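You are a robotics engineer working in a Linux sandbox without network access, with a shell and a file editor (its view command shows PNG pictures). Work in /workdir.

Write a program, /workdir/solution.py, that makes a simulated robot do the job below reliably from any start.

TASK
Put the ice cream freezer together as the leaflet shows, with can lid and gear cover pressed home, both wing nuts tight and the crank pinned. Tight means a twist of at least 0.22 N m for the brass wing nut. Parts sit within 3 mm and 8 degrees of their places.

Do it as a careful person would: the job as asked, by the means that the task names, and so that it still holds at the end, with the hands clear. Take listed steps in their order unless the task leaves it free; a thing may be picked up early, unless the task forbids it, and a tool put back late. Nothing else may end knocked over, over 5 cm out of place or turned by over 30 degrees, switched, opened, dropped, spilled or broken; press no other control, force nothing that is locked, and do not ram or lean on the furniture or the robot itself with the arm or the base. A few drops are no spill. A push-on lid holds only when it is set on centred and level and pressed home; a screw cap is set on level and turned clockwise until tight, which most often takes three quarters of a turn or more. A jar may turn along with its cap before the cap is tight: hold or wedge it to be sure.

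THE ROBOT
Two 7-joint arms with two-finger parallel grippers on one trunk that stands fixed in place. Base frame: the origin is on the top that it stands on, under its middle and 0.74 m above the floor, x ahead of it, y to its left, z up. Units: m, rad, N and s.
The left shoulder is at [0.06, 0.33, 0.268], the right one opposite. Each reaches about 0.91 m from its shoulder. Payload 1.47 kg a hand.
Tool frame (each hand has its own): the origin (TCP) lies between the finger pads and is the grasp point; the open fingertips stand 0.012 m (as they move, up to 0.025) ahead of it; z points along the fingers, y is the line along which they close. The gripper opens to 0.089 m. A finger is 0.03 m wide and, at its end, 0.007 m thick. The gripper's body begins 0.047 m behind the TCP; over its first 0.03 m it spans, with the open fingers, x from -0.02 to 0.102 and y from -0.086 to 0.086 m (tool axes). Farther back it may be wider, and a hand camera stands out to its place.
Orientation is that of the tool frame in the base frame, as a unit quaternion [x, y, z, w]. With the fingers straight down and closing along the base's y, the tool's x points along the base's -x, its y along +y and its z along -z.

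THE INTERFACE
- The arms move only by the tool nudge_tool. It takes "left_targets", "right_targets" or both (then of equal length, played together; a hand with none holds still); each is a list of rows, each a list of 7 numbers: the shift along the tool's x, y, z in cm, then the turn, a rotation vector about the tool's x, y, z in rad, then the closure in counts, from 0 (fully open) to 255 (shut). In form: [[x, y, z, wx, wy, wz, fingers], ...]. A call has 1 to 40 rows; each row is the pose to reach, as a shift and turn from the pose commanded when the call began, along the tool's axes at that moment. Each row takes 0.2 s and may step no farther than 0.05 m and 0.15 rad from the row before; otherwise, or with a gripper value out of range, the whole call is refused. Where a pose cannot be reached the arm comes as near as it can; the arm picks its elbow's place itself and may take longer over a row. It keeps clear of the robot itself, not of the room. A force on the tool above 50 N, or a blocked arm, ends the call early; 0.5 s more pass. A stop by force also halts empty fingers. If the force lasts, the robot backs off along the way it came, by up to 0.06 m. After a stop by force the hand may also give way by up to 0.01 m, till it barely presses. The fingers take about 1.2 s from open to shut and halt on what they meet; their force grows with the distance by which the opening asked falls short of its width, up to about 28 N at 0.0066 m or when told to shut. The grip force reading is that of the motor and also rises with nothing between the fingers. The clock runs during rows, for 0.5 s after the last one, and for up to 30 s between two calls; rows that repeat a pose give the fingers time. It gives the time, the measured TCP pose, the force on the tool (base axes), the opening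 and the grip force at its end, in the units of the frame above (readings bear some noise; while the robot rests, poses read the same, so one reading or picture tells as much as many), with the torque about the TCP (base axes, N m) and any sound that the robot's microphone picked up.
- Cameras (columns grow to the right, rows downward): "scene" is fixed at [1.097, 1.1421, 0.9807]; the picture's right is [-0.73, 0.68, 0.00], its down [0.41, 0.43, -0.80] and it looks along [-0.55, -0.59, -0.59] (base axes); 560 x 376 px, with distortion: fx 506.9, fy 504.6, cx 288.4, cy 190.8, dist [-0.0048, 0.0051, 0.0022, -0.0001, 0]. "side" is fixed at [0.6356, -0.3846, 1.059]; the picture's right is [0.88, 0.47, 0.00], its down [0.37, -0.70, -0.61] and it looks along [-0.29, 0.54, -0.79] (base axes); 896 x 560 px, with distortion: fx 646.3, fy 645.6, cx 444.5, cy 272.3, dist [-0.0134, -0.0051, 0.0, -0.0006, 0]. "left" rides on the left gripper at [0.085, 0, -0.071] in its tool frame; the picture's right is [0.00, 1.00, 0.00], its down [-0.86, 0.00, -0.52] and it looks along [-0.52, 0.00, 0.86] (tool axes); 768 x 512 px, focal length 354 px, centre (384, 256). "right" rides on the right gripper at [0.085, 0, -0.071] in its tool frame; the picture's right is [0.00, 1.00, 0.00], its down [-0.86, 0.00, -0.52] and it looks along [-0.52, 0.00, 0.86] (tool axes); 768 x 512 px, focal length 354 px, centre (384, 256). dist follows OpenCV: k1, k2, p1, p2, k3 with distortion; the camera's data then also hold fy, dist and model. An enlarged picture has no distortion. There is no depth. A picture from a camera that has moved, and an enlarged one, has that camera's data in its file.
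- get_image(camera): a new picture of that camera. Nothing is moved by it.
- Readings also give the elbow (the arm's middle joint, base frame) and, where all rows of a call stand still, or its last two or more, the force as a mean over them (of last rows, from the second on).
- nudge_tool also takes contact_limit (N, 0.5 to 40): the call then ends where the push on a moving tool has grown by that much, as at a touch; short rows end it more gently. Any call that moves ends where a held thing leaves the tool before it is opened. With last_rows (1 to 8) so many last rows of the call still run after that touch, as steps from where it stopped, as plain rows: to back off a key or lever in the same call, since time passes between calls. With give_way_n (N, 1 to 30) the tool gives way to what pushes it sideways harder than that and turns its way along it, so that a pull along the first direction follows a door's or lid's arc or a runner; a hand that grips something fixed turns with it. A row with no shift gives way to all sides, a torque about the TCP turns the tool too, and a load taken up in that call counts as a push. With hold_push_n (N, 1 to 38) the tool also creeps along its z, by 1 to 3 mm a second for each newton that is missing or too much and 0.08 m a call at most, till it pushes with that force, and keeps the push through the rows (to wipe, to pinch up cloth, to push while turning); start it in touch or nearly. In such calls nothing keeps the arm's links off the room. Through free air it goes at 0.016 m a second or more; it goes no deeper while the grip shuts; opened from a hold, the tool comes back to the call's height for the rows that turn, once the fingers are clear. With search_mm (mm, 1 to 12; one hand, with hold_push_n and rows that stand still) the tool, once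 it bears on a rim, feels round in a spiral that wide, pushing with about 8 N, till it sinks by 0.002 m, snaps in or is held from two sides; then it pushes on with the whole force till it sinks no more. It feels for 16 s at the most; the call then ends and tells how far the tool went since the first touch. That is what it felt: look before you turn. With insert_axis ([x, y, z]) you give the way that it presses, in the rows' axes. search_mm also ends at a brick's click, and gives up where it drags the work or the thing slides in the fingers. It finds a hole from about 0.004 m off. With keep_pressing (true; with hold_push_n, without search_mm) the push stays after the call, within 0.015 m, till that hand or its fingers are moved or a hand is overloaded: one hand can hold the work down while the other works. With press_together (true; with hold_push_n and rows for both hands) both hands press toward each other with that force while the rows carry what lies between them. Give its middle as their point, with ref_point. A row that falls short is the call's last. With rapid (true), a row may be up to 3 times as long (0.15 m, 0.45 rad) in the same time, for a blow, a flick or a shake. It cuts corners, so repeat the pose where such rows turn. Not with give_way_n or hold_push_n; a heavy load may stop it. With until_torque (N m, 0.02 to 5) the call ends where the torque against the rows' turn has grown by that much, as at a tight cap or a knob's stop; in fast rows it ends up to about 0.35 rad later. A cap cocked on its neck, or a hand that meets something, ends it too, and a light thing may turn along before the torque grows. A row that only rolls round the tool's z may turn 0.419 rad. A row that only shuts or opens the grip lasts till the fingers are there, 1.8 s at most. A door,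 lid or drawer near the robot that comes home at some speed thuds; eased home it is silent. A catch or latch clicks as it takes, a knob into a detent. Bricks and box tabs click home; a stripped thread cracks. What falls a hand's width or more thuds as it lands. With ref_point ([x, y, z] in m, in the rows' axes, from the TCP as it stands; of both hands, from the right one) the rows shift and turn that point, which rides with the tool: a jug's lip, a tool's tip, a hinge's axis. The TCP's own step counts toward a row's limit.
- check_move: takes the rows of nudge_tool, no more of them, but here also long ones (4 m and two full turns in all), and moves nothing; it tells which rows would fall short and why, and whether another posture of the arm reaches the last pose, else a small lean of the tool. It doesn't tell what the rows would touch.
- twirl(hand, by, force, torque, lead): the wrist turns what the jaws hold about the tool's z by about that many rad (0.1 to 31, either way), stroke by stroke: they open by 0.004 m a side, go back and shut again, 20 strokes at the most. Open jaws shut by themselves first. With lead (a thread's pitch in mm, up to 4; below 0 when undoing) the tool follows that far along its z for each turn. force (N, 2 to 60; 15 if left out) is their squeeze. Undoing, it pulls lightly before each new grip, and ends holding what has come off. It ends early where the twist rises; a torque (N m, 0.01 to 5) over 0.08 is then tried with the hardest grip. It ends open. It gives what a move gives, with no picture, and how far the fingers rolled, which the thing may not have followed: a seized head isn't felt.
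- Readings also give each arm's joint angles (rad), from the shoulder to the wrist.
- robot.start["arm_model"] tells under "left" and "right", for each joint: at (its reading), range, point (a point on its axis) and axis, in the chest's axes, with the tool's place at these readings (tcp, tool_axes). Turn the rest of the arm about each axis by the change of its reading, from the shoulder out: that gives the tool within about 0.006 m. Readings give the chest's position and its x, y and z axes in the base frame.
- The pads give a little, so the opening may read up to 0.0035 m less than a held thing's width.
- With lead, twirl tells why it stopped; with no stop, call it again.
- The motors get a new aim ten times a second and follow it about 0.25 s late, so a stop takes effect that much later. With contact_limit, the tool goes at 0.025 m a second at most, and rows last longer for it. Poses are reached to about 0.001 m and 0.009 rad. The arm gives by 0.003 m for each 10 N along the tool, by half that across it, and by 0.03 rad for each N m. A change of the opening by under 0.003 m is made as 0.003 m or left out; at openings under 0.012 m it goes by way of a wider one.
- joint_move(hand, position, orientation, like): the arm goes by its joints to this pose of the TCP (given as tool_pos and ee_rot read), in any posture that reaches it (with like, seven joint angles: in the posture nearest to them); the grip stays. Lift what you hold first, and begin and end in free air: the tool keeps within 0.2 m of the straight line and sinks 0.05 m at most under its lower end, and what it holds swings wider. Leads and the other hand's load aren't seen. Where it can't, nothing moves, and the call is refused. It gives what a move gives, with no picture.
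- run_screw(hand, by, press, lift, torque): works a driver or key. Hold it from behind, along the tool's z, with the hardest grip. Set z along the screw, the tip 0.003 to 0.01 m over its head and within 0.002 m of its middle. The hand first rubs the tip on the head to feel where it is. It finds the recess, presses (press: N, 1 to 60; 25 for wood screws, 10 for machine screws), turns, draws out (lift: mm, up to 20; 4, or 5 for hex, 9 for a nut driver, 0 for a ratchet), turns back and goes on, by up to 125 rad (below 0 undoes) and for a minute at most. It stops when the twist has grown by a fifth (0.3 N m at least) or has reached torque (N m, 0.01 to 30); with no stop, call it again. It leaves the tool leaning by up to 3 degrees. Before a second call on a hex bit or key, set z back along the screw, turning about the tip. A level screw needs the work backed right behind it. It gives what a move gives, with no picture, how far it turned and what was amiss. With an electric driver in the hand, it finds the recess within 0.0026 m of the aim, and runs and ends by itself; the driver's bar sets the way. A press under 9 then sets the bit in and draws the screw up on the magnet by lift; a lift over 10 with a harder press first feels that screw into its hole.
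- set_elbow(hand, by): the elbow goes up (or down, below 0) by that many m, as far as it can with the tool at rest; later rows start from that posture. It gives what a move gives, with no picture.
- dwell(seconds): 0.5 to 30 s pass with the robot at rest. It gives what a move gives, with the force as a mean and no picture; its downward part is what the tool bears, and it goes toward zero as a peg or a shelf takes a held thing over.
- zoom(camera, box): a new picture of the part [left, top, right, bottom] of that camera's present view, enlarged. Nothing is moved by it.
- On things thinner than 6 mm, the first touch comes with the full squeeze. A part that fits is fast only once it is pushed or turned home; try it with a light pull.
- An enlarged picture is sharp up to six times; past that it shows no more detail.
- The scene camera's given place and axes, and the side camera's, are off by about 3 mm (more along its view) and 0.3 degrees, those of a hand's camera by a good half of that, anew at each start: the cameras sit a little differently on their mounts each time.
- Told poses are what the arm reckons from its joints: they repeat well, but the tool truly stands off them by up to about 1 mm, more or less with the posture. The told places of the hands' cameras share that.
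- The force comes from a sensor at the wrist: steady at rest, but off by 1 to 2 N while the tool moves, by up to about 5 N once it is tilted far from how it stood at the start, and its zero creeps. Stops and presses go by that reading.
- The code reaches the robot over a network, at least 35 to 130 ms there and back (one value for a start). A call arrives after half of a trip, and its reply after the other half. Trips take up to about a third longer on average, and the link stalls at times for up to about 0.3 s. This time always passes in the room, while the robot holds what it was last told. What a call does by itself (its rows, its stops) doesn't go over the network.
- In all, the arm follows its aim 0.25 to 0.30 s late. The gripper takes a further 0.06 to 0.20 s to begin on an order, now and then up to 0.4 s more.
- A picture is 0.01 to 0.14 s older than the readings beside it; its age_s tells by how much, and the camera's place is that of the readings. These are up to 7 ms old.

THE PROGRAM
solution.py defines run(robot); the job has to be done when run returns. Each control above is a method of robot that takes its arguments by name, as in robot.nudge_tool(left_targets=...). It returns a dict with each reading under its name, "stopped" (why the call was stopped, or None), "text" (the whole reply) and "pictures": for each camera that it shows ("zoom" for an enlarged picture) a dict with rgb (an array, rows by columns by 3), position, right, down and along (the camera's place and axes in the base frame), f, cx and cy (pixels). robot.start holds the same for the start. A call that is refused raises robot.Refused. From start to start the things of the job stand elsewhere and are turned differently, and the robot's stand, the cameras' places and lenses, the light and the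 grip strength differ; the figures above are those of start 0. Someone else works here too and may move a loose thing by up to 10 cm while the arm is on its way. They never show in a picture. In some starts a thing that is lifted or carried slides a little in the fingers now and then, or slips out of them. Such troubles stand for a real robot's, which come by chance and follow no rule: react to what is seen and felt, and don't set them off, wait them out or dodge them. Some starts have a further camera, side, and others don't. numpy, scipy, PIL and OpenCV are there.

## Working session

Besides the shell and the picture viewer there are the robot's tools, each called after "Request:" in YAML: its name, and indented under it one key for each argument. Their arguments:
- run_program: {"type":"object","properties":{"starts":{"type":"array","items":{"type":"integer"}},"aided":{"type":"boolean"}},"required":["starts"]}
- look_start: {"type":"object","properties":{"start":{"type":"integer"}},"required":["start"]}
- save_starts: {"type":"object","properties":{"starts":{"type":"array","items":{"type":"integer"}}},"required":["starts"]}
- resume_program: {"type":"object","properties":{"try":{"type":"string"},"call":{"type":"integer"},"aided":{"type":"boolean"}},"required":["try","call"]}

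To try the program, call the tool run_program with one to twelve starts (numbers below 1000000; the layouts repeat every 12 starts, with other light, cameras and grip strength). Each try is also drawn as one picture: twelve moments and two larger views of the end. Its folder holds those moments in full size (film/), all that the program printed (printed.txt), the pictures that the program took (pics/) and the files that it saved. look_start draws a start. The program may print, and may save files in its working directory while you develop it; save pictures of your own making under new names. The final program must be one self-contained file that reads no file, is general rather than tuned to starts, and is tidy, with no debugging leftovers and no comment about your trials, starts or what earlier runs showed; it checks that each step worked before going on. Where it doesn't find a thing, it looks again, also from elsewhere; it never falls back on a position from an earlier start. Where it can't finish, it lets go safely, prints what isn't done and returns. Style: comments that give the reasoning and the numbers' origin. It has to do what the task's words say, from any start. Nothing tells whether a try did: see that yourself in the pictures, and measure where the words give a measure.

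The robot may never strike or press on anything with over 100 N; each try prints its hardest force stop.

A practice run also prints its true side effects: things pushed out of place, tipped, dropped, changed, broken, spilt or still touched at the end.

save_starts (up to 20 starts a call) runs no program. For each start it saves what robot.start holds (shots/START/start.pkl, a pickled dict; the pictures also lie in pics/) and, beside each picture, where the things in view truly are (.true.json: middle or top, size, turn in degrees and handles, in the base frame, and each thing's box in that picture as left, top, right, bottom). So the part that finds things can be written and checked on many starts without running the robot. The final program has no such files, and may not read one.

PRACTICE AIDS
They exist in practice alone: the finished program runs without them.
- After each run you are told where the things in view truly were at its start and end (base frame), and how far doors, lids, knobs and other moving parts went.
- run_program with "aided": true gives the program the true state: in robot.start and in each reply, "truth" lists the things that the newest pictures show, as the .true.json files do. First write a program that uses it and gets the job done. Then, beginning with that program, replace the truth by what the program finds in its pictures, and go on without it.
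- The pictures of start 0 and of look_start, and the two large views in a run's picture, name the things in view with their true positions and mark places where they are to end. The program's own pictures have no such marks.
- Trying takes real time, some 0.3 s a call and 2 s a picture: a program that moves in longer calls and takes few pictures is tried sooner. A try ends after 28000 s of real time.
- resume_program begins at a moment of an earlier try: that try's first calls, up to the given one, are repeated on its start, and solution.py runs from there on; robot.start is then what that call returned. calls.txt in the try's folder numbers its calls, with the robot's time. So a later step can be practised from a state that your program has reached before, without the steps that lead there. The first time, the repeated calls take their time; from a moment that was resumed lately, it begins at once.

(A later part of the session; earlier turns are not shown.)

```bash
cd /workdir && cat src/i_work.py
```

```text
    # -- measuring ---------------------------------------------------------

    def measure(self, arm, name, guess, views, spread, **options):
        """Fit a standing thing's shape to views (each with the tool's pose); returns its pose and the fit's quality."""
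        views = [view.among(arm.things(tool, name)) for view, tool in views]
        T, quality = fit(SHAPES[name], guess, views, spread, **options)
        return T, quality.max(initial=0)

    def snap(self, arm, points, rim=.006):
        """A view for measuring, with the tool's pose. After a move the arm settles by another half mm."""
        if self.moved:
            self.call('dwell', seconds=.5)
        return arm.picture(points, rim), arm.pose

    def refine(self, arm, name, guess, views, shift):
        """Measure a thing that may be off by shift; returns its pose and the fit's quality."""
        if abs(lowest(name, guess)) < .003:
            guess = resting(name, guess)[0]
        spin = 1e-4 if PARTS[name].twins is ROUND and guess[2, 2] > .9 else .06
        T, quality = self.measure(arm, name, guess, views, (shift, shift, .0007, .01, .01, spin))
        # The arm may misjudge its height, and a loose part may have rocked over or lean on something.
        if quality < (.45 if name in self.assembly else .6):
            tilt = .01 if name in self.assembly else .17
            other, better = self.measure(arm, name, guess, views, (shift, shift, .003, tilt, tilt, 2 * spin))
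            if better > quality + .12:
                return other, better
        return T, quality

    def locate(self, arm, name, shift=.003):
        """Measure a standing thing from where the hand is."""
        view = self.snap(arm, apply(self.places[name], SHAPES[name].corners), .003 + 3 * shift)
        T, quality = self.refine(arm, name, self.places[name], [view], shift)
        if quality < proof(name):
            raise Lost(name)
        self.note(name, T)

    def inspect(self, arm):
        """Measure how the held part sits between the fingers; returns whether it could be made out."""
        name, shape, tool, pads = arm.held, SHAPES[arm.held], arm.pose, .01 * EZ
        # It can swing about the pads, and slide between them along its weight or against a push.
        y = tool[:3, 1]
        across = unit(np.cross(y, EZ + .01 * tool[:3, 2]))
        axes = np.c_[across, y, np.cross(across, y)]

        def rate(hold, view, slide, swing, doubt):
            spread = max(slide / 4, .0006), .0005, slide, .02, swing, .02
            T, quality = fit(shape, tool @ hold, [view.among(arm.things(tool, name))], spread,
                             axes=axes, pivot=apply(inv(hold), pads))
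            return quality[0] - doubt, inv(tool) @ T

        # Most often it has hardly stirred; a slide or a swing has to earn belief by a better fit.
        view = arm.picture(apply(tool @ arm.hold, shape.corners))
        rated = [rate(arm.hold, view, .0006, .015, 0), rate(arm.hold, view, .004, .08, .06)]
        if max(rated, key=FIRST)[0] < .42:
            view = arm.picture()
            for swung in sorted(np.arange(-1.6, 1.61, .16), key=abs):
                rated.append(rate(displaced(arm.hold, np.r_[0, 0, 0, swung * EY], pads), view, .004, .08, .1))
                if rated[-1][0] > .45:
                    break
            rated.append(rate(max(rated, key=FIRST)[1], view, .003, .05, .08))
        quality, hold = max(rated, key=FIRST)
        if quality > .25:
            arm.hold = hold
        return quality > .25

    def check_hold(self, arm):
        """Look at the held part, and give up the plan for it if it has swung or cannot be made out."""
        before = arm.hold
        if not self.inspect(arm) and arm.grip.final:
            arm.grip = replace(arm.grip, final=False)
            raise Trouble(f'the {arm.held} cannot be made out in the hand')
        if norm(rotvec(inv(before) @ arm.hold)) > 10 * DEG:
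            arm.swings += 1
            raise Trouble(f'the {arm.held} has swung in the fingers')

    def vantages(self, arm, name, marks):
        """Two poses near the tool's from which the camera sees the marks well, and from different sides."""
        start, room = arm.aim, arm.room()
        points = np.concatenate(marks)
        options = []
        for tilt in (0, -.5, .5):           # a hand that leans far has to be righted for the look
            if tilt and max(option[0] for option in options) > .15:
                break
            for shift in np.mgrid[-2:3, -2:3, 0:2].reshape(3, -1).T * .04:
                tool = move(*shift) @ start @ turn(EY * tilt)
                view = arm.view(tool)
                seen = view.sees(points, arm.things(tool, None))
                rays = points - view.eye
                options.append((np.mean(seen * np.minimum(.13 / norm(rays), 1)) - .3 * norm(shift), unit(rays), tool))
        chosen = []
        for _ in range(2):
            def merit(option):
                apart = norm(np.cross(option[1], chosen[0][1])).mean() if chosen else 1
                return option[0] * min(apart, .5)
            for option in sorted(options, key=merit, reverse=True)[:25]:
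                way = [chosen[0][2] if chosen else start, option[2], start]
                if (room.hand_gap(line(way, .015, .1)).min() > min(.008, room.hand_gap([start])[0] - .002)
                        and room.postures([start] + way, arm.joints, arm.joints)):
                    chosen.append(option)
                    break
            if not chosen:
                return [start]
        return [option[2] for option in chosen]

    def sight(self, arm, name, marks, more=()):
        """Measure a fitted thing round its marks with this arm, so that the arm's own errors cancel."""
        start = arm.aim
        groups = [apply(self.places[name], mark) for mark in marks] + list(more)
        views = []
        for tool in self.vantages(arm, name, groups):
            arm.glide(tool)
            views += [self.snap(arm, group) for group in groups
                      if arm.view(tool).sees(group, arm.things(tool, None)).mean() > .2]
        arm.glide(start)
        spin = 1e-4 if PARTS[name].twins is ROUND else .02
        # The thing may have crept, and the other arm may have seen it some mm higher or lower.
        near, far = (self.measure(arm, name, self.places[name], views, (shift, shift, shift / 2, .003, .003, spin),
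                                  pivot=np.concatenate(marks).mean(0)) for shift in (.002, .006))
        T, quality = far if far[1] > near[1] + .05 else near
        if views and quality < proof(name):     # out of this hand's view, it is taken as it was last seen
            raise Lost(name)
        self.note(name, T)
        return views

    # -- handling ----------------------------------------------------------

    def close_in(self, name, visit):
        """Bring the open hand round a thing as the visit plans it, with two looks on the way."""
        arm, grip = visit.arm, visit.grip
        relative = inv(unrolled(name, self.places[name])) @ visit.tool
        arm.jaws(grip.width + grip.spare)
        arm.travel(visit.posture)
        self.locate(arm, name, .005)
        tool, room = unrolled(name, self.places[name]) @ relative, arm.room([name])
        if (norm(np.cross(tool[:3, 1], visit.tool[:3, 1])) > .2 or room.hand_gap([tool], -.002)[0] < 0
                or not room.postures([arm.pose, tool], arm.joints, arm.joints)):
            raise Trouble(f'the {name} lies otherwise than was thought')
        arm.glide(tool @ move(z=-.035))
        self.locate(arm, name)
        tool = lowered(name, self.places[name], grip, unrolled(name, self.places[name]) @ relative)
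        arm.glide(tool, step=.004, contact_limit=6)
        if norm(arm.pose[:3, 3] - tool[:3, 3]) > .003:
            raise Trouble(f'the fingers meet something beside the {name}')

    def fetch(self, name, visit):
        """Take a thing in the visit's grip."""
        arm, grip = visit.arm, visit.grip
        self.failures.append((arm, visit.tool))             # until it has worked
        self.close_in(name, visit)
        # Asking for 9 mm less gives the full squeeze, and fingers that miss do not ride up on the thing.
        arm.jaws(grip.width - .009 if grip.width > .025 else 0)
        if not -.0045 < arm.width - grip.width < .003:
            arm.jaws(grip.width + grip.spare)
            raise Trouble(f'the fingers miss the {name}')
        arm.closure = counts(0)
        arm.held, arm.hold, arm.grip, arm.source = name, inv(arm.pose) @ self.places[name], grip, self.places[name]
        arm.swings = 0
        self.failures.pop()

    def dislodge(self, name):
        """Draw a part that no hand can take as it lies along the table into the open; returns whether it could."""
        way = Planner(self, name).drag()
        if way:
            _, visit, shift = way
            arm = visit.arm
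            self.park(arm.other)
            self.failures.append((arm, visit.tool))
            self.close_in(name, visit)
            start = arm.pose
            arm.jaws(0)
            arm.glide(move(*shift + .002 * EZ) @ arm.aim, step=.005, contact_limit=12)
            self.places[name] = arm.pose @ inv(start) @ self.places[name]
            arm.jaws(visit.grip.width + visit.grip.spare)
            arm.glide(arm.aim @ move(z=-BACK), step=.01)
        return bool(way)

    def lift(self, arm):
        arm.glide(move(*self.way_out(arm.held, arm.source)) @ arm.aim, step=.01)
        self.inspect(arm)
        if arm.held == 'dasher' and arm.grip.final:
            self.upend(arm)

    def upend(self, arm):
        """Stand the dasher on end over the place where it lay, so that it hangs from the fingers on its way."""
        T, room = arm.aim @ arm.hold, arm.room()
        toward, floor = -unit(T[:3, 2] * (1, 1, 0)), lowest('dasher', T)
        for shift in (.09, 0, .18):         # from the hand staying over its place to the foot doing so
            way = [displaced(T, np.r_[shift * (1 - math.cos(angle)) * toward, angle * np.cross(EZ, toward)], arm.aim[:3, 3])
                   for angle in np.linspace(0, math.acos(T[2, 2]), 13)]
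            tools = [move(z=floor - lowest('dasher', U)) @ U @ inv(arm.hold) for U in way]
            if room.hand_gap(tools).min() > .008 and room.postures(tools, arm.joints, arm.joints):
                arm.glide(*tools[1:], spin=.08)
                return

    def release(self, arm, spare):
        """Open the fingers by spare and draw them back."""
        self.note(arm.held, arm.pose @ arm.hold)
        arm.held = None
        arm.jaws(arm.grip.width + spare)
        arm.glide(arm.aim @ move(z=-.02), step=.005)
        arm.glide(arm.aim @ move(z=.02 - BACK))

    def sags(self, arm):
        """Whether the hand holds the frame too weakly to keep it level. Other parts come to hang as they are fitted."""
        return arm.held == 'frame' and arm.swings > 1

    def as_held(self, arm):
        """The grip as it is now. A frame that sags has to go back to the table, which turns it level again."""
        return replace(arm.grip, final=False) if self.sags(arm) else replace(arm.grip, pose=inv(arm.hold), cost=0)

    def lay(self, arm, stop=None):
        """Set the held part down on the table, at the pose stop if it can be done as it is held."""
        name, grip = arm.held, self.as_held(arm)
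        planner = Planner(self, name)
        if stop is None or not planner.lay(arm, grip, stop):
            stop = planner.put_by(arm, grip)
        visit = planner.lay(arm, grip, stop)
        goal = visit.tool @ arm.hold
        self.failures.append((arm, visit.tool))             # until it has worked
        arm.travel(visit.posture)
        self.failures.pop()
        if not self.sags(arm):
            self.check_hold(arm)
        tool = goal @ inv(arm.hold)
        if not arm.glide(move(z=.006) @ tool, step=.005, contact_limit=8)['stopped']:
            arm.glide(move(z=-.003) @ tool, step=.001, contact_limit=3)
        self.release(arm, grip.spare)
        self.places[name] = stop
        self.locate(arm, name)

    def recover(self, trouble):
        """After a trouble, mark what is lost, and draw the hands back from whatever they are near."""
        print(f'{trouble}; trying again')
        if isinstance(trouble, Lost):
            if trouble.name not in self.assembly:
                self.lost[trouble.name] = self.places.pop(trouble.name)
            if trouble.name in self.assembly or self.over_tub(self.lost[trouble.name]):
                self.lost = {self.landmark(): self.places[self.landmark()], **self.lost}
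        for arm in self.arms:
            back = [arm.pose, arm.pose @ move(z=-.05)]
            room = arm.room()
            try:
                if arm.held and room.hand_gap(back[:1])[0] < .008:
                    arm.glide(move(*self.way_out(arm.held, arm.pose @ arm.hold)) @ arm.pose, step=.004, contact_limit=15)
                elif not arm.held and room.hand_gap(back[:1])[0] < .04 and room.hand_gap(back[1:])[0] > 0:
                    arm.glide(back[1], step=.01, contact_limit=15)
            except Lost as loss:
                self.recover(loss)
```

```bash
cd /workdir && cat src/j_fit.py
```

```text
    # -- fitting -----------------------------------------------------------

    def line_up(self, arm, visit):
        """Bring the held part before its seat and measure both.

        Returns the seat, the way out of it and how far the dasher's shaft leans off that way.
        """
        part = PARTS[arm.held]
        relative = inv(self.places[part.base]) @ visit.tool @ inv(visit.grip.pose)
        arm.travel(visit.posture)
        self.check_hold(arm)
        views = self.sight(arm, part.base, part.marks, [apply(self.places['dasher'], SHAFT_END)] if part.threaded else [])
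        base, lean = self.places[part.base], np.zeros(3)
        seat = base @ relative
        if part.threaded:
            self.places['dasher'], _ = self.measure(arm, 'dasher', self.places['dasher'], views,
                                                    (.0007, .0007, .0005, .012, .012, .02), pivot=0 * EZ)
            lean = (apply(self.places['dasher'], SHAFT_END.mean(0)) - seat[:3, 3]) * (1, 1, 0)
        return seat, base[:3, :3] @ unit(part.way_in), lean

    def insert(self, arm, seat, way, lean):
        """Move the held part into its seat until it touches; returns how far it is short of it."""
        part = PARTS[arm.held]
        entry = part.entry

        def tool(short):
            # Once the shaft is 5 mm in the hole, the part draws it to the middle.
            return move(*way * short + lean * np.interp(entry - short, (.005, .012), (1, 0))) @ seat @ inv(arm.hold)

        def left():
            return way @ ((arm.pose @ arm.hold)[:3, 3] - seat[:3, 3])

        stopped = arm.glide(tool(entry + .012), step=.005, spin=.06, contact_limit=10)['stopped']
        self.check_hold(arm)
        if stopped:
            return left()
        arm.glide(tool(entry + .004), step=.003, spin=.02)
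        shorts = [entry + .004]
        while shorts[-1] > -.006:           # slowly wherever it may touch
            shorts.append(shorts[-1] - (.004 if .022 < shorts[-1] < entry - .018 else .0012))

        rows, felt = [tool(short) for short in shorts], math.inf
        for _ in range(16):
            before = left()
            arm.play(rows, contact_limit=5)
            stuck = left() > before - .0003
            if stuck and part.slack < left() < felt - .002:     # it may be further in than it seems
                self.check_hold(arm)
            if left() < part.slack or (stuck and left() > felt - .002):
                break
            if stuck:                       # it stands on a rim or jams, so the hand feels round for the way on
                felt = left()
                arm.play([arm.aim] * 3, hold_push_n=7, search_mm=3, insert_axis=(-way @ arm.aim[:3, :3]).tolist())
            # A chamfer has pushed the hand aside; going on from there follows it.
            rows = line([arm.aim, move(*-way * (left() + .004)) @ arm.aim], .0012, 1)
        return left()

    def press(self, arm, snaps):
        """Press a lid or cover home; returns whether it holds. Push fits take up to 35 N."""
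        arm.play([arm.aim] * 15, hold_push_n=38)
        if self.snaps == snaps:             # the arm gives 0.3 mm a newton, so this adds some 7 N
            arm.play([arm.aim @ move(z=.002 * k / 4) for k in (1, 2, 3, 4, 4, 4)])
        arm.glide(arm.aim @ move(z=-.001))
        if self.snaps > snaps:
            return True
        # Unheard, it is tried with a pull that is less than the 5 N that may undo it.
        down = arm.pose
        arm.glide(down, step=.002)
        arm.glide(move(z=.004) @ down, step=.0005, contact_limit=3.5)
        holds = arm.force[2] < -3
        arm.glide(down, step=.001)
        return holds

    def stroke(self, arm, axis, sweep, step, zero):
        """Turn the gripped nut clockwise by sweep about the upright through axis; returns whether it gets tight.

        zero is what the twist reads with no load.
        """
        yaw, easing = heading(arm.aim[:3, 0]), 0

        def turned(angle):
            return displaced(arm.aim, np.r_[0, 0, 0, -angle * EZ], axis)

        # Rows may turn 0.419 rad if they only roll round the tool's z, and else 0.15 rad.
        step = step if arm.aim[2, 2] < -.9999 else min(step, .13)
        for _ in range(60):
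            left = sweep - arm.swept(yaw)
            if left < .05 or not .014 < arm.width < .026:       # done, or the 18 mm hub is not between the pads
                break
            if easing:
                # On its seat the twist grows by some 1.2 N m a rad. Small steps keep the tub from turning along.
                arm.play([turned(.035)] * 3)
                if arm.twist - zero > TIGHT:
                    return True
                easing -= arm.twist - zero < .1
            else:
                angles = np.linspace(0, left, int(left / step) + 2)[1:41]
                if arm.play([turned(angle) for angle in angles], hold_push_n=3, until_torque=.1)['stopped']:
                    easing = 8
                elif angles[-1] == left:
                    break
        return False

    def screw(self, arm, name):
        """Turn a nut down its stud until it is tight, by half turns that begin as the hand stands now."""
        shape, grip = SHAPES[name], PARTS[name].grips[0]
        posture, yaw, offset, zero = arm.joints, heading(arm.aim[:3, 0]), np.zeros(3), arm.twist
        gripped = bool(arm.held)
        if gripped:
            self.places[name], arm.held = arm.pose @ arm.hold, None
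        for _ in range(24):                 # it has 8 mm to go, at 0.7 mm a stroke
            nut, skip = self.places[name], 0.0
            axis = nut[:3, 3] + offset
            if not gripped:
                # The fingers close between the wings if these are within 25 degrees of straight.
                skip = (yaw - heading(nut[:3, 0]) + .42) % math.pi - .42
                skip = skip if skip > .42 else 0.0
                tool, goal = move(*axis) @ turn(EZ * yaw) @ grip.pose, posture
                for angle in np.linspace(0, skip, 8):
                    goal = arm.chain.solve(tool @ turn(EZ * angle), goal[None], 8)[0][0]
                # Rows keep the fingers clear of the wings, and the joint move undoes the elbow's drift.
                arm.play([arm.aim @ turn(EZ * angle) for angle in np.linspace(0, skip - arm.swept(yaw), 10)[1:]])
                arm.swing(arm.joints, goal)
                zero = arm.twist
                arm.jaws(0)
            before, short = arm.pose, self.off_seat(name, nut)[0]
            # A stop takes some three rows to work, so near the seat they are short.
            tight = self.stroke(arm, axis, math.pi - skip, .35 if short > .0025 else .055, zero)
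            if tight and short > .004:      # crossed on the thread: half a turn back frees it
                arm.glide(*(between(arm.aim, before, share) for share in (.5, 1)))
                tight = False
            pull = arm.force
            self.places[name] = displaced(nut, np.r_[0, 0, -.0005, rotvec(arm.pose @ inv(before)) * EZ], nut[:3, 3])
            arm.jaws(WINGS_CLEAR)
            # A sideways pull at the stroke's end tells that the true axis lies that way, by some 0.1 mm a newton.
            offset, gripped = np.clip(offset + (pull - arm.force) * (1, 1, 0) * .0001, -.0015, .0015), False
            view = self.snap(arm, apply(self.places[name], shape.corners))
            # Under a hard twist the hub slips in the fingers until the wings meet them.
            for lag in (0, .45, -.45, .9, 1.35, -.9):
                nut, quality = self.measure(arm, name, self.places[name] @ turn(EZ * lag), [view],
                                            (.0005, .0005, .0012, .005, .005, .25))
                if quality > .45:
                    break
            else:
                raise Lost(name)
            self.places[name] = nut
            if tight:
                arm.glide(arm.aim @ move(z=-BACK))
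                return
        raise Trouble(f'the {name} does not get tight')

    def rejoin(self, name):
        """Go on with a nut that is on its stud."""
        grip, planner = PARTS[name].grips[0], Planner(self, name)
        visit = best(planner.seat(arm, grip) for arm in self.arms)
        if visit is None:
            raise Trouble(f'no hand can reach the {name}')
        arm = visit.arm
        self.park(arm.other)
        arm.jaws(WINGS_CLEAR)
        arm.travel(visit.posture)
        self.locate(arm, name)
        tool = move(*self.places[name][:3, 3]) @ turn(EZ * heading(visit.tool[:3, 0])) @ grip.pose
        arm.glide(tool, step=.004, contact_limit=6)
        self.screw(arm, name)

    def mount(self, arm):
        """Fit the held part and let go of it; returns False if it has to be taken anew for that."""
        name, part = arm.held, PARTS[arm.held]
        for _ in range(3):
            grip = self.as_held(arm)
            visit = grip.final and Planner(self, name).seat(arm, grip)
            if not visit:
                return False
            self.failures.append((arm, visit.tool))         # until it has worked
            seat, way, lean = self.line_up(arm, visit)
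            snaps = self.snaps
            short = self.insert(arm, seat, way, lean)
            if short < part.slack and (name not in PRESSED or self.press(arm, snaps)):
                self.failures.pop()
                if name in NUTS:
                    self.screw(arm, name)
                else:
                    self.release(arm, .006)
                return True
            print(f'the {name} does not go home; trying again')
            arm.glide(move(*way * (norm(part.way_in) - short)) @ arm.aim, step=.004)
        return False

    def plan(self, name):
        """How to take a part and where to, if need be with the waiting arm's shoulder turned out of the way."""
        fits = False
        for swing in (0, -70, 90):
            self.choose_rests(swing * DEG)
            planner = Planner(self, name)
            way, fits = planner.plan(), fits or planner.fits()
            if way:
                return way[1:]
        self.choose_rests()
        if not fits:
            self.slide_tub(self.arms)
            raise Impasse(f'no hand can reach the place of the {name}')
        moved = self.dislodge(name)
        self.lost[name] = self.places.pop(name)             # either way it takes a fresh look
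        raise (Trouble if moved else Impasse)(f'no hand can take the {name} to its place as it lies')

    def advance(self, name):
        """Bring a part on by one hop; returns whether it is fitted now."""
        self.find_lost(name, *self.assembly)
        arm, stop = next((arm for arm in self.arms if arm.held), None), None
        if arm is None:
            short, beside, askew = self.off_seat(name, self.places[name])
            if name in NUTS and short < PARTS[name].slack and beside < .003 and askew < 8 * DEG:
                self.rejoin(name)
                return self.seated(name)
            if name not in PRESSED and self.seated(name):
                return True
            take, stop = self.plan(name)
            arm = take.arm
            self.park(arm.other)
            self.fetch(name, take)
            self.lift(arm)
        self.park(arm.other)
        if stop is not None or not self.mount(arm):
            self.lay(arm, stop)
            return False
        self.locate(arm, name)
        if not self.seated(name):           # one picture tells depth poorly, so two more come before it is taken off again
            for thing in (PARTS[name].base, name):
                self.examine(thing, [self.places[thing]])
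        return self.seated(name)

    def install(self, name):
        patience = 24
        while patience > 0:
            patience -= 1
            try:
                if self.advance(name):
                    self.assembly.append(name)
                    return
            except Trouble as trouble:
                patience -= 8 * isinstance(trouble, Impasse)    # so that it is met three times at most
                self.recover(trouble)
        raise Trouble(f'the {name} cannot be fitted')

    def stand_clear(self):
        """Put down what is in a hand, and bring both arms to rest."""
        for arm in self.arms:
            try:
                if arm.held:
                    self.lay(arm)
                self.park(arm)
            except Trouble as trouble:
                print(trouble)


def run(robot):
    job = Job(robot)
    try:
        job.survey()
        for name in ORDER:
            job.install(name)
            job.mind_tub()
        print('the freezer is put together')
    except Trouble as trouble:
        print(f'{trouble}; not fitted:', ', '.join(name for name in ORDER if name not in job.assembly))
    job.stand_clear()
```

```bash
cd /workdir && grep -n "PRINT" runs/045_start92/log.txt | head -30; cat dev/carry.py; cat dev/load.py
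```

```text
212:PRINT the tub is not where it was; trying again
250:PRINT the tub is not where it was; trying again
286:PRINT the tub is not where it was; trying again
322:PRINT the tub is not where it was; trying again
359:PRINT the tub is not where it was; trying again
396:PRINT the frame has swung in the fingers; trying again
407:PRINT the tub is not where it was; trying again
464:PRINT the tub is not where it was; trying again
499:PRINT the tub is not where it was; trying again
1031:PRINT the crank is not where it was; trying again
1102:PRINT the crank is not where it was; trying again
1247:PRINT the freezer is put together
import sys,re,glob,numpy as np
rows=[]
for f in sorted(sum((glob.glob(f'/workdir/runs/{r}_start*/log.txt') for r in sys.argv[1:]),[])):
    n=int(re.search(r'start(\d+)',f)[1]); yaw,*o={1:(0,-.27,-.4,-.47,-1.),6:(-45,-.27,-.4,-.48,-1.),9:(-45,-.32,-.24,-.42,-1.15)}.get(n%12,(0,-.22,-.45,-.52,-.95))
    N=np.array([(np.cos(np.radians(yaw+90*k)),np.sin(np.radians(yaw+90*k))) for k in range(4)])
    path=None; part=''
    for l in open(f):
        if l.startswith('#### INSTALL'): part=l[13:].strip()
        m=re.match(r'(\d+) t=([\d.]+) (\w+) ([lr]) \[([^]]*)\]',l)
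        if not m: continue
        p=np.array(m[5].split(),float)/1e3; t=float(m[2])
        if m[3]=='lift' and path is None: path=[p]; t0=t; side=m[4]; c0=m[1]
        elif path is not None and m[4]==side:
            if m[3] in('travel','upend','lift'): path.append(p)
            if m[3] not in('travel','upend','lift') or 'left the tool' in l:
                P=np.array(path); L=np.linalg.norm(np.diff(P,axis=0),axis=1).sum(); d=np.linalg.norm(P[-1]-P[0])
                rows.append((f.split('/')[3],part,c0,m[3],round(L,2),round(d,2),round((P[:,:2]@N.T-o).min(),2),round(P[:,2].max(),2),round(t-t0),'DROP' if 'left the tool' in l else '')); path=None
print(len(rows),'carries; total length %.1f straight %.1f'%(sum(r[4] for r in rows),sum(r[5] for r in rows)),'drops',sum(bool(r[9]) for r in rows))
for r in rows:
    if r[4]>r[5]+.35 or r[6]<.02 or r[9]: print(*r)
import sys; sys.argv=['x']; exec(open('/workdir/dev/mc.py').read())
import base64,zlib
def load(ckf):
    ck=pickle.load(open(f'/workdir/runs/{ckf}.pkl','rb'))
    for pic in ck['start']['pictures'].values(): pic['rgb']=pic['rgb'].shape
    r=Fake(0); job=restore(r,base64.b64encode(zlib.compress(pickle.dumps(ck)))); r.st=dict(ck['state']); r.st['pictures']={}
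    r.ch={a.side:a.chain for a in job.arms}
    for a in job.arms: r.set(a.side,np.array(ck['state'][a.side+'_joint angles']))
    job.state=r.st
    for a in job.arms: a.aim=a.pose; r.aim[a.side]=a.pose
    return job
```

```bash
cd /workdir && cat src/a_geom.py | head -120; grep -n "def inside" -A12 src/*.py
```

```text
import contextlib
import copy
import functools
import math
from collections import namedtuple
from dataclasses import dataclass, replace
from operator import itemgetter

import cv2
import numpy as np
from scipy.spatial import cKDTree
from scipy.spatial.transform import Rotation

MM = 1e-3
DEG = math.pi / 180
EX, EY, EZ = np.eye(3)
FIRST = itemgetter(0)


class Trouble(Exception):
    """A step did not come out as it should."""


class Impasse(Trouble):
    """A trouble that another try is unlikely to mend."""


class NoWay(Trouble):
    """An arm cannot go where it should, but it is unharmed and free."""


class Lost(Trouble):
    """A thing is not where it was thought to be."""

    def __init__(self, name):
        super().__init__(f'the {name} is not where it was')
        self.name = name


# ---------------------------------------------------------------------------
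# Poses: 4 x 4 matrices, in m and rad
# ---------------------------------------------------------------------------

def move(x=0.0, y=0.0, z=0.0):
    T = np.eye(4)
    T[:3, 3] = x, y, z
    return T


def turn(vector):
    T = np.eye(4)
    T[:3, :3] = Rotation.from_rotvec(vector).as_matrix()
    return T


def inv(T):
    out = np.eye(4)
    out[:3, :3] = T[:3, :3].T
    out[:3, 3] = -T[:3, :3].T @ T[:3, 3]
    return out


def apply(T, points):
    return np.asarray(points) @ T[:3, :3].T + T[:3, 3]


def rotvec(T):
    return Rotation.from_matrix(T[:3, :3]).as_rotvec()


def norm(v):
    return np.linalg.norm(v, axis=-1)


def unit(v):
    return v / (norm(v)[..., None] + 1e-12)


def heading(v):
    return math.atan2(v[1], v[0])


def between(A, B, share):
    """The pose that share of the straight way from A to B."""
    T = A @ turn(rotvec(inv(A) @ B) * share)
    T[:3, 3] = A[:3, 3] + share * (B[:3, 3] - A[:3, 3])
    return T


def line(poses, step, spin):
    """Poses on the straight ways through poses, at most step (m) and spin (rad) apart, without the first."""
    out = []
    for A, B in zip(poses, poses[1:]):
        count = int(max(norm(B[:3, 3] - A[:3, 3]) / step, norm(rotvec(inv(A) @ B)) / spin)) + 1
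        out += [between(A, B, (k + 1) / count) for k in range(count)]
    return out


def displaced(T, step, pivot):
    """T shifted by step[:3] and turned by step[3:] about the point pivot."""
    return move(*(pivot + step[:3])) @ turn(step[3:]) @ move(*-pivot) @ T


# ---------------------------------------------------------------------------
# Shapes: triangle meshes, built from outlines in mm
# ---------------------------------------------------------------------------

def skin(rings):
    """Triangles that join each closed ring of corners to the next."""
    a, d = rings[:-1], rings[1:]
    b, c = np.roll(a, -1, 1), np.roll(d, -1, 1)
    faces = np.concatenate([np.stack([a, b, c], 2), np.stack([a, c, d], 2)]).reshape(-1, 3, 3)
    area = np.cross(faces[:, 1] - faces[:, 0], faces[:, 2] - faces[:, 0])
    outward = np.einsum('ij,ij', area, faces[:, 0]) > 0
    return faces[norm(area) > 1e-9][:, ::1 if outward else -1] * MM


def lathe(profile, sides=40):
    """A closed (radius, z) outline swept round z."""
    r, z = np.array(list(profile) + [profile[0]], float).T
src/c_vision.py:57:    def inside(self, pixels, rim=2):
src/c_vision.py-58-        return ((pixels >= rim) & (pixels <= self.size - 1 - rim)).all(-1)
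src/c_vision.py-59-
src/c_vision.py-60-    def sees(self, points, others=()):
src/c_vision.py-61-        """Which points are in the picture and not behind a blocker or one of others."""
src/c_vision.py-62-        seen = self.inside(self.project(points)) & (self.depth(points) > .02)
src/c_vision.py-63-        rays = unit(points - self.eye)
src/c_vision.py-64-        middles, radii = self.robot[:, :3] - self.eye, self.robot[:, 3]
src/c_vision.py-65-        along = rays @ middles.T
src/c_vision.py-66-        seen &= ~((along ** 2 > norm(middles) ** 2 - radii ** 2) & (along > radii + .02)
src/c_vision.py-67-                  & (along < norm(points - self.eye)[:, None] - radii)).any(1)
src/c_vision.py-68-        for shape, T in [*others, *self.blockers]:
src/c_vision.py-69-            k = seen & (norm(np.cross(rays, apply(T, shape.middle) - self.eye)) < shape.radius)
--
src/c_wsearch.py:107:def inside(table, points):
src/c_wsearch.py-108-    """How far points are inside each of the table's sides."""
src/c_wsearch.py-109-    return points @ table[:, :3].T - table[:, 3]
src/c_wsearch.py-110-
src/c_wsearch.py-111-
src/c_wsearch.py-112-def top_view(shape, rest, cell):
src/c_wsearch.py-113-    """What marks a resting shape from above: points on its paints, on the table round it and on its edges."""
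src/c_wsearch.py-114-    lens = dict(rgb=np.zeros((1, 1, 3)), f=4000, cx=1000, cy=1000)
src/c_wsearch.py-115-    view = View(lens, move(*apply(rest, shape.middle) + 2 * EZ) @ turn(EX * math.pi))
src/c_wsearch.py-116-    view.size = np.array([2000, 2000])
src/c_wsearch.py-117-
src/c_wsearch.py-118-    def plain(points, count):
src/c_wsearch.py-119-        """Some of the points that can be seen from most sides."""
```

```bash
cd /workdir && sed -n 1,560p runs/045_start92/log.txt | grep -v " travel \|JOINTS" | sed -n '95,260p' | cut -c1-200
```

```text
115 t=250.1 insert r [259.8 202.7 375.2] F [-0.1 -0.3 -1.4] M [ 0.01 -0.01  0.02] w=8.7  
116 t=258.8 insert r [259.7 203.5 272.6] F [ 0.  -0.3 -1.2] M [-0.01  0.02  0.02] w=8.7 {'contact_limit': 5} 
117 t=265.3 insert r [259.6 203.1 220.8] F [ 0.2 -0.2  0.2] M [ 0.02 -0.02  0.01] w=8.7 {'contact_limit': 5} stopped in row 29 (right hand): the force on the tool changed by as much as was asked; the 
SHORT dasher 0.04888 lean [0. 0. 0.]
118 t=266.5 jaws r [259.6 203.2 220.7] F [ 0.1  0.  -0.1] M [0.01 0.   0.  ] w=14.9  
119 t=268.2 release r [249.6 190.3 232. ] F [ 0.1 -0.3 -0.5] M [ 0.08 -0.03  0.02] w=14.9  
120 t=269.4 release r [225.4 158.3 262.3] F [ 0.1 -0.6 -0.3] M [ 0.08 -0.01  0.06] w=14.9  
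  fit#27 locate dasher n=1 q=[0.49] d= [0.1  0.48 0.03] r= [0.07 0.09 0.1 ]
  fit#28 locate dasher n=1 q=[0.51] d= [-0.3   0.38  0.06] r= [0.38 0.26 0.35]
RESULT dasher in can [-0.4  0.8  4.1] [  0.2   0.  119.9] t=270 wall 690 cpu 98 mem 337
#### INSTALL lid
PLAN lid cost 5.8 left grip 0 stop False 2.0s
126 t=280.7 jaws l [288.8 759.4 371.1] F [ 0.6 -0.4  0. ] M [0.07 0.08 0.01] w=44.0  
  fit#29 locate lid n=1 q=[0.86] d= [0.61 0.48 0.49] r= [ 0.05 -0.06  0.  ]
132 t=289.9 close_in l [ 107.6 -117.    74.1] F [ 0.8 -0.3  0.1] M [ 0.05  0.12 -0.01] w=44.0  
  fit#30 locate lid n=1 q=[0.92] d= [0.32 0.2  0.33] r= [0.02 0.04 0.  ]
135 t=293.7 close_in l [ 107.5 -117.3   39. ] F [ 0.5 -0.2  0.8] M [ 0.04  0.08 -0.01] w=44.0 {'contact_limit': 6} 
136 t=295.8 jaws l [ 107.5 -117.1   38.9] F [ 0.3 -0.2  0.6] M [ 0.    0.06 -0.01] w=27.6  
137 t=297.3 lift l [ 107.4 -117.4   79.6] F [ 0.7 -0.4 -0.7] M [0.07 0.11 0.  ] w=27.6  
  fit#31 rate lid n=1 q=[0.86] d= [-0.15 -0.13 -0.05] r= [ 0.02  0.03 -0.11]
  fit#32 rate lid n=1 q=[0.86] d= [-0.14 -0.12 -0.05] r= [ 0.02  0.03 -0.06]
  fit#33 rate lid n=1 q=[0.88] d= [ 0.26 -0.01 -0.06] r= [-0.05  0.02  0.07]
  fit#34 rate lid n=1 q=[0.88] d= [ 0.26 -0.   -0.06] r= [-0.06  0.03  0.04]
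149 t=324.9 sight l [305.3 290.3 298.6] F [ 0.7 -0.1 -0.6] M [ 0.03  0.1  -0.01] w=27.3  
153 t=328.1 sight l [225.4 251.  299.6] F [ 1.2 -0.3 -0.6] M [0.04 0.17 0.  ] w=27.3  
157 t=331.2 sight l [265.9 210.4 299.1] F [ 0.3  0.3 -0.6] M [-0.02  0.06  0.  ] w=27.3  
  fit#35 sight can n=4 q=[0.86 0.98 0.65 0.92] d= [1.43 0.2  0.21] r= [0.02 0.02 0.  ]
  fit#36 sight can n=4 q=[0.86 0.98 0.63 0.92] d= [1.43 0.2  0.21] r= [0.01 0.03 0.  ]
  fit#37 line_up dasher n=4 q=[0.51 0.47 0.56 0.7 ] d= [-0.16 -1.11 -0.1 ] r= [-0.07 -0.32 -0.19]
158 t=334.4 insert l [266.4 209.9 285.2] F [ 0.3 -0.4 -0.7] M [ 0.07  0.03 -0.01] w=27.3 {'contact_limit': 10} 
  fit#38 rate lid n=1 q=[0.88] d= [-0.02 -0.02  0.02] r= [ 0.03  0.05 -0.11]
  fit#39 rate lid n=1 q=[0.88] d= [-0.02 -0.02  0.03] r= [ 0.04  0.04 -0.13]
160 t=336.0 insert l [266.3 210.  277.8] F [ 0.5 -0.1 -0.4] M [0.02 0.06 0.01] w=27.3  
161 t=344.6 insert l [266.8 210.3 213.8] F [ 0.3  0.1 -0.9] M [-0.01  0.03  0.  ] w=27.3 {'contact_limit': 5} 
162 t=346.5 insert l [266.9 210.3 210.7] F [-0.5  0.7  0.6] M [0.01 0.03 0.  ] w=27.3 {'contact_limit': 5} stopped in row 6 (left hand): the force on the tool changed by as much as was asked; the comm
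SHORT lid 1.441 lean [-1.  -0.4  0. ]
163 t=350.1 press l [268.1 209.1 207.6] F [-10.7   6.1  35.4] M [ 0.23  0.62 -0.13] w=27.3 {'hold_push_n': 38} heard: snap
164 t=351.0 press l [268.4 209.2 207.7] F [-11.8   3.8  34.1] M [ 0.22  0.64 -0.11] w=27.3  
165 t=353.0 jaws l [267.8 209.4 207.5] F [ 0.8 -0.3  0.1] M [ 0.05  0.12 -0.01] w=34.4  
166 t=355.0 release l [267.  210.4 210.6] F [0.7 0.  0.2] M [0.02 0.12 0.01] w=33.5  
167 t=356.1 release l [266.6 210.9 260.6] F [ 0.8 -0.3 -0.2] M [0.06 0.11 0.  ] w=33.5  
  fit#40 locate lid n=1 q=[0.74] d= [-1.63  0.8   1.8 ] r= [ 0.36 -0.16 -0.  ]
RESULT lid in can [  0.1  -0.6 146.2] [ 0.1 -0.2 59.9] t=357 wall 812 cpu 111 mem 337
#### INSTALL frame
PLAN frame cost 16.5 left grip 3 stop False 8.0s
170 t=366.9 jaws l [266.8 210.8 260.4] F [ 0.8 -0.3  0. ] M [0.05 0.12 0.  ] w=29.5  
  fit#41 locate frame n=1 q=[0.62] d= [0.04 0.04 0.07] r= [0.15 0.19 0.21]
176 t=375.0 close_in l [223.9 472.4  73.7] F [ 0.6 -0.1  0.6] M [ 0.04  0.08 -0.02] w=29.5  
  fit#42 locate frame n=1 q=[0.63] d= [ 0.08 -0.19  0.03] r= [-0.1  -0.31 -0.08]
179 t=378.9 close_in l [223.2 465.4  40. ] F [0.6 0.1 0.3] M [ 0.    0.08 -0.02] w=29.5 {'contact_limit': 6} 
180 t=380.4 jaws l [223.2 465.5  40.1] F [0.8 0.3 0.9] M [ 0.03  0.19 -0.08] w=22.0  
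181 t=382.0 lift l [223.1 465.7  80.1] F [ 0.5 -0.4 -3.7] M [ 0.17  0.06 -0.02] w=22.0  
  fit#43 rate frame n=1 q=[0.33] d= [ 0.02  0.09 -0.12] r= [ 0.25 -0.62  0.19]
  fit#44 rate frame n=1 q=[0.59] d= [-0.65  0.31  0.37] r= [-0.14 -3.19  0.08]
  fit#45 rate frame n=1 q=[0.61] d= [0.03 0.07 0.03] r= [-0.04 -0.23  0.06]
  fit#46 rate frame n=1 q=[0.61] d= [-0.05  0.1   0.34] r= [-0.07 -0.5   0.07]
186 t=396.8 sight l [259.4 262.4 298.9] F [ 0.6 -0.1 -3.3] M [ 0.16  0.11 -0.03] w=22.0  
189 t=398.9 sight l [259.4 262.4 298.9] F [ 0.5  0.  -3.6] M [ 0.13  0.08 -0.02] w=22.0  
  fit#47 sight tub n=1 q=[0.] d= [0. 0. 0.] r= [0. 0. 0.]
  fit#48 sight tub n=1 q=[0.] d= [0. 0. 0.] r= [0. 0. 0.]
PRINT the tub is not where it was; trying again
  fit#49 examine tub n=2 q=[0.57 0.66] d= [-0.06  0.35 -0.25] r= [ 0.2  -0.04 -0.01]
  fit#50 rate frame n=1 q=[0.64] d= [-0.07  0.08 -0.07] r= [-0.07  0.13  0.11]
  fit#51 rate frame n=1 q=[0.64] d= [-0.03  0.05 -0.15] r= [-0.05  0.25  0.11]
225 t=447.1 sight l [258.8 261.9 299.3] F [ 0.7 -0.2 -3.6] M [ 0.16  0.11 -0.02] w=22.0  
228 t=449.2 sight l [258.8 261.9 299.3] F [ 0.6 -0.1 -3.5] M [ 0.15  0.09 -0.01] w=22.0  
  fit#52 sight tub n=1 q=[0.] d= [0. 0. 0.] r= [0. 0. 0.]
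  fit#53 sight tub n=1 q=[0.] d= [0. 0. 0.] r= [0. 0. 0.]
PRINT the tub is not where it was; trying again
  fit#54 examine tub n=2 q=[0.61 0.65] d= [-0.15  0.06 -0.17] r= [ 0.04  0.1  -0.02]
  fit#55 rate frame n=1 q=[0.65] d= [-0.    0.01 -0.01] r= [-0.01 -0.02  0.01]
  fit#56 rate frame n=1 q=[0.65] d= [ 0.02 -0.04 -0.05] r= [0.01 0.05 0.01]
262 t=496.8 sight l [259.4 261.5 299.5] F [ 0.7  0.  -3.8] M [ 0.12  0.11 -0.03] w=22.0  
265 t=498.9 sight l [259.4 261.5 299.5] F [ 0.7 -0.2 -3.9] M [ 0.15  0.1  -0.03] w=22.0  
  fit#57 sight tub n=1 q=[0.] d= [0. 0. 0.] r= [0. 0. 0.]
  fit#58 sight tub n=1 q=[0.] d= [0. 0. 0.] r= [0. 0. 0.]
PRINT the tub is not where it was; trying again
  fit#59 examine tub n=2 q=[0.55 0.66] d= [-0.42  0.03 -0.13] r= [-0.09 -0.06 -0.08]
  fit#60 rate frame n=1 q=[0.28] d= [ 0.34 -0.05 -0.  ] r= [-0.46 -0.19  0.27]
  fit#61 rate frame n=1 q=[0.49] d= [-0.72  0.16 -1.49] r= [-0.41 -4.25  0.04]
299 t=545.2 sight l [258.8 262.2 299.4] F [ 0.8  0.  -3.7] M [ 0.11  0.13 -0.02] w=22.0  
302 t=547.3 sight l [258.8 262.2 299.4] F [ 0.5  0.1 -3.6] M [ 0.1   0.07 -0.01] w=22.0  
  fit#62 sight tub n=1 q=[0.] d= [0. 0. 0.] r= [0. 0. 0.]
  fit#63 sight tub n=1 q=[0.] d= [0. 0. 0.] r= [0. 0. 0.]
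PRINT the tub is not where it was; trying again
  fit#64 examine tub n=2 q=[0.55 0.61] d= [ 0.3  -0.18 -0.26] r= [-0.02  0.07  0.55]
  fit#65 rate frame n=1 q=[0.31] d= [ 0.68 -0.14 -0.14] r= [-0.62 -0.36 -0.35]
  fit#66 rate frame n=1 q=[0.51] d= [-0.98 -0.24 -1.03] r= [-0.67 -4.84 -0.62]
337 t=600.4 sight l [259.1 263.8 301. ] F [ 0.3 -0.3 -3.5] M [0.19 0.05 0.01] w=22.0  
340 t=602.5 sight l [259.1 263.8 301. ] F [ 0.3 -0.3 -3.4] M [0.18 0.05 0.01] w=22.0  
  fit#67 sight tub n=1 q=[0.] d= [0. 0. 0.] r= [0. 0. 0.]
  fit#68 sight tub n=1 q=[0.] d= [0. 0. 0.] r= [0. 0. 0.]
PRINT the tub is not where it was; trying again
  fit#69 examine tub n=2 q=[0.57 0.49] d= [ 0.04 -0.5   0.1 ] r= [-0.3   0.06 -0.47]
  fit#70 rate frame n=1 q=[0.15] d= [ 1.12  0.22 -0.03] r= [ 0.17 -0.74  0.71]
  fit#71 rate frame n=1 q=[0.46] d= [ 0.25  0.12 -2.14] r= [ 0.22 -5.12  0.79]
  fit#72 rate frame n=1 q=[0.45] d= [ 0.34  0.17 -2.04] r= [ 0.34 -5.13  0.84]
  fit#73 rate frame n=1 q=[0.4] d= [ 0.61  0.18 -4.04] r= [  0.7  -14.45   0.93]
  fit#74 rate frame n=1 q=[0.61] d= [-2.02  0.12  0.38] r= [ 0.79 -1.11  0.98]
  fit#75 rate frame n=1 q=[0.66] d= [-0.38 -0.02  0.84] r= [-0.06 -0.97 -0.05]
PRINT the frame has swung in the fingers; trying again
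  fit#76 rate frame n=1 q=[0.62] d= [-0.06  0.08 -0.21] r= [0.02 0.02 0.09]
  fit#77 rate frame n=1 q=[0.65] d= [-0.04  0.06 -0.45] r= [0.04 0.23 0.09]
380 t=656.7 sight l [258.5 269.6 298.7] F [ 0.6 -0.1 -4. ] M [ 0.15  0.08 -0.04] w=22.0  
383 t=658.8 sight l [258.5 269.6 298.7] F [ 0.7 -0.2 -4.1] M [ 0.16  0.09 -0.05] w=22.0  
  fit#78 sight tub n=1 q=[0.] d= [0. 0. 0.] r= [0. 0. 0.]
  fit#79 sight tub n=1 q=[0.] d= [0. 0. 0.] r= [0. 0. 0.]
PRINT the tub is not where it was; trying again
  fit#80 examine tub n=2 q=[0.68 0.74] d= [-0.08  0.18 -0.19] r= [ 0.24 -0.09 -0.24]
  fit#81 rate frame n=1 q=[0.66] d= [-0.02 -0.   -0.18] r= [ 0.16 -0.23 -0.08]
  fit#82 rate frame n=1 q=[0.7] d= [-0.01 -0.07 -0.44] r= [ 0.19 -0.01 -0.11]
438 t=728.6 sight l [259.  269.2 298.7] F [ 0.1 -0.2 -3.6] M [0.21 0.02 0.  ] w=22.0  
441 t=730.8 sight l [259.  269.2 298.7] F [ 0.  -0.1 -3.9] M [0.18 0.01 0.01] w=22.0  
  fit#83 sight tub n=1 q=[0.] d= [0. 0. 0.] r= [0. 0. 0.]
  fit#84 sight tub n=1 q=[0.] d= [0. 0. 0.] r= [0. 0. 0.]
PRINT the tub is not where it was; trying again
  fit#85 examine tub n=2 q=[0.51 0.54] d= [ 0.05 -0.24  0.09] r= [-0.33  0.03  0.16]
  fit#86 rate frame n=1 q=[0.27] d= [ 0.72 -0.01 -0.09] r= [ 0.01 -0.85 -0.68]
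  fit#87 rate frame n=1 q=[0.7] d= [-1.27 -0.27 -1.13] r= [ 0.6  -3.73 -0.68]
474 t=774.3 sight l [259.1 270.2 298.8] F [ 0.2 -0.7 -4. ] M [0.22 0.03 0.01] w=22.0  
477 t=776.4 sight l [259.1 270.2 298.8] F [-0.1 -0.7 -3.8] M [ 0.24 -0.01  0.04] w=22.0  
  fit#88 sight tub n=1 q=[0.] d= [0. 0. 0.] r= [0. 0. 0.]
  fit#89 sight tub n=1 q=[0.] d= [0. 0. 0.] r= [0. 0. 0.]
PRINT the tub is not where it was; trying again
  fit#90 examine tub n=2 q=[0.63 0.65] d= [-0.16  0.3  -0.26] r= [ 0.15 -0.1  -0.18]
  fit#91 rate frame n=1 q=[0.74] d= [-0.13  0.   -0.01] r= [-0.13 -0.33  0.11]
  fit#92 rate frame n=1 q=[0.77] d= [-0.24  0.03  0.11] r= [-0.22 -0.63  0.1 ]
533 t=846.5 sight l [257.6 271.9 299.9] F [ 0.2  0.3 -4.1] M [ 0.11  0.02 -0.01] w=22.0  
537 t=848.8 sight l [257.6 271.9 299.9] F [ 0.3  0.3 -4.1] M [ 0.11  0.03 -0.01] w=22.0  
  fit#93 sight tub n=2 q=[0.56 0.77] d= [0.03 0.51 0.04] r= [0.01 0.02 0.13]
  fit#94 sight tub n=2 q=[0.57 0.77] d= [0.03 0.52 0.05] r= [0.01 0.02 0.13]
  fit#95 line_up dasher n=2 q=[0. 0.] d= [0. 0. 0.] r= [0. 0. 0.]
538 t=850.7 insert l [257.4 271.4 285.4] F [-0.1 -0.1 -4. ] M [0.17 0.   0.02] w=22.0 {'contact_limit': 10} 
  fit#96 rate frame n=1 q=[0.73] d= [-0.03  0.04  0.1 ] r= [-0.1  -0.22 -0.03]
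  fit#97 rate frame n=1 q=[0.7] d= [-0.03  0.03  0.34] r= [-0.04 -0.34 -0.05]
```

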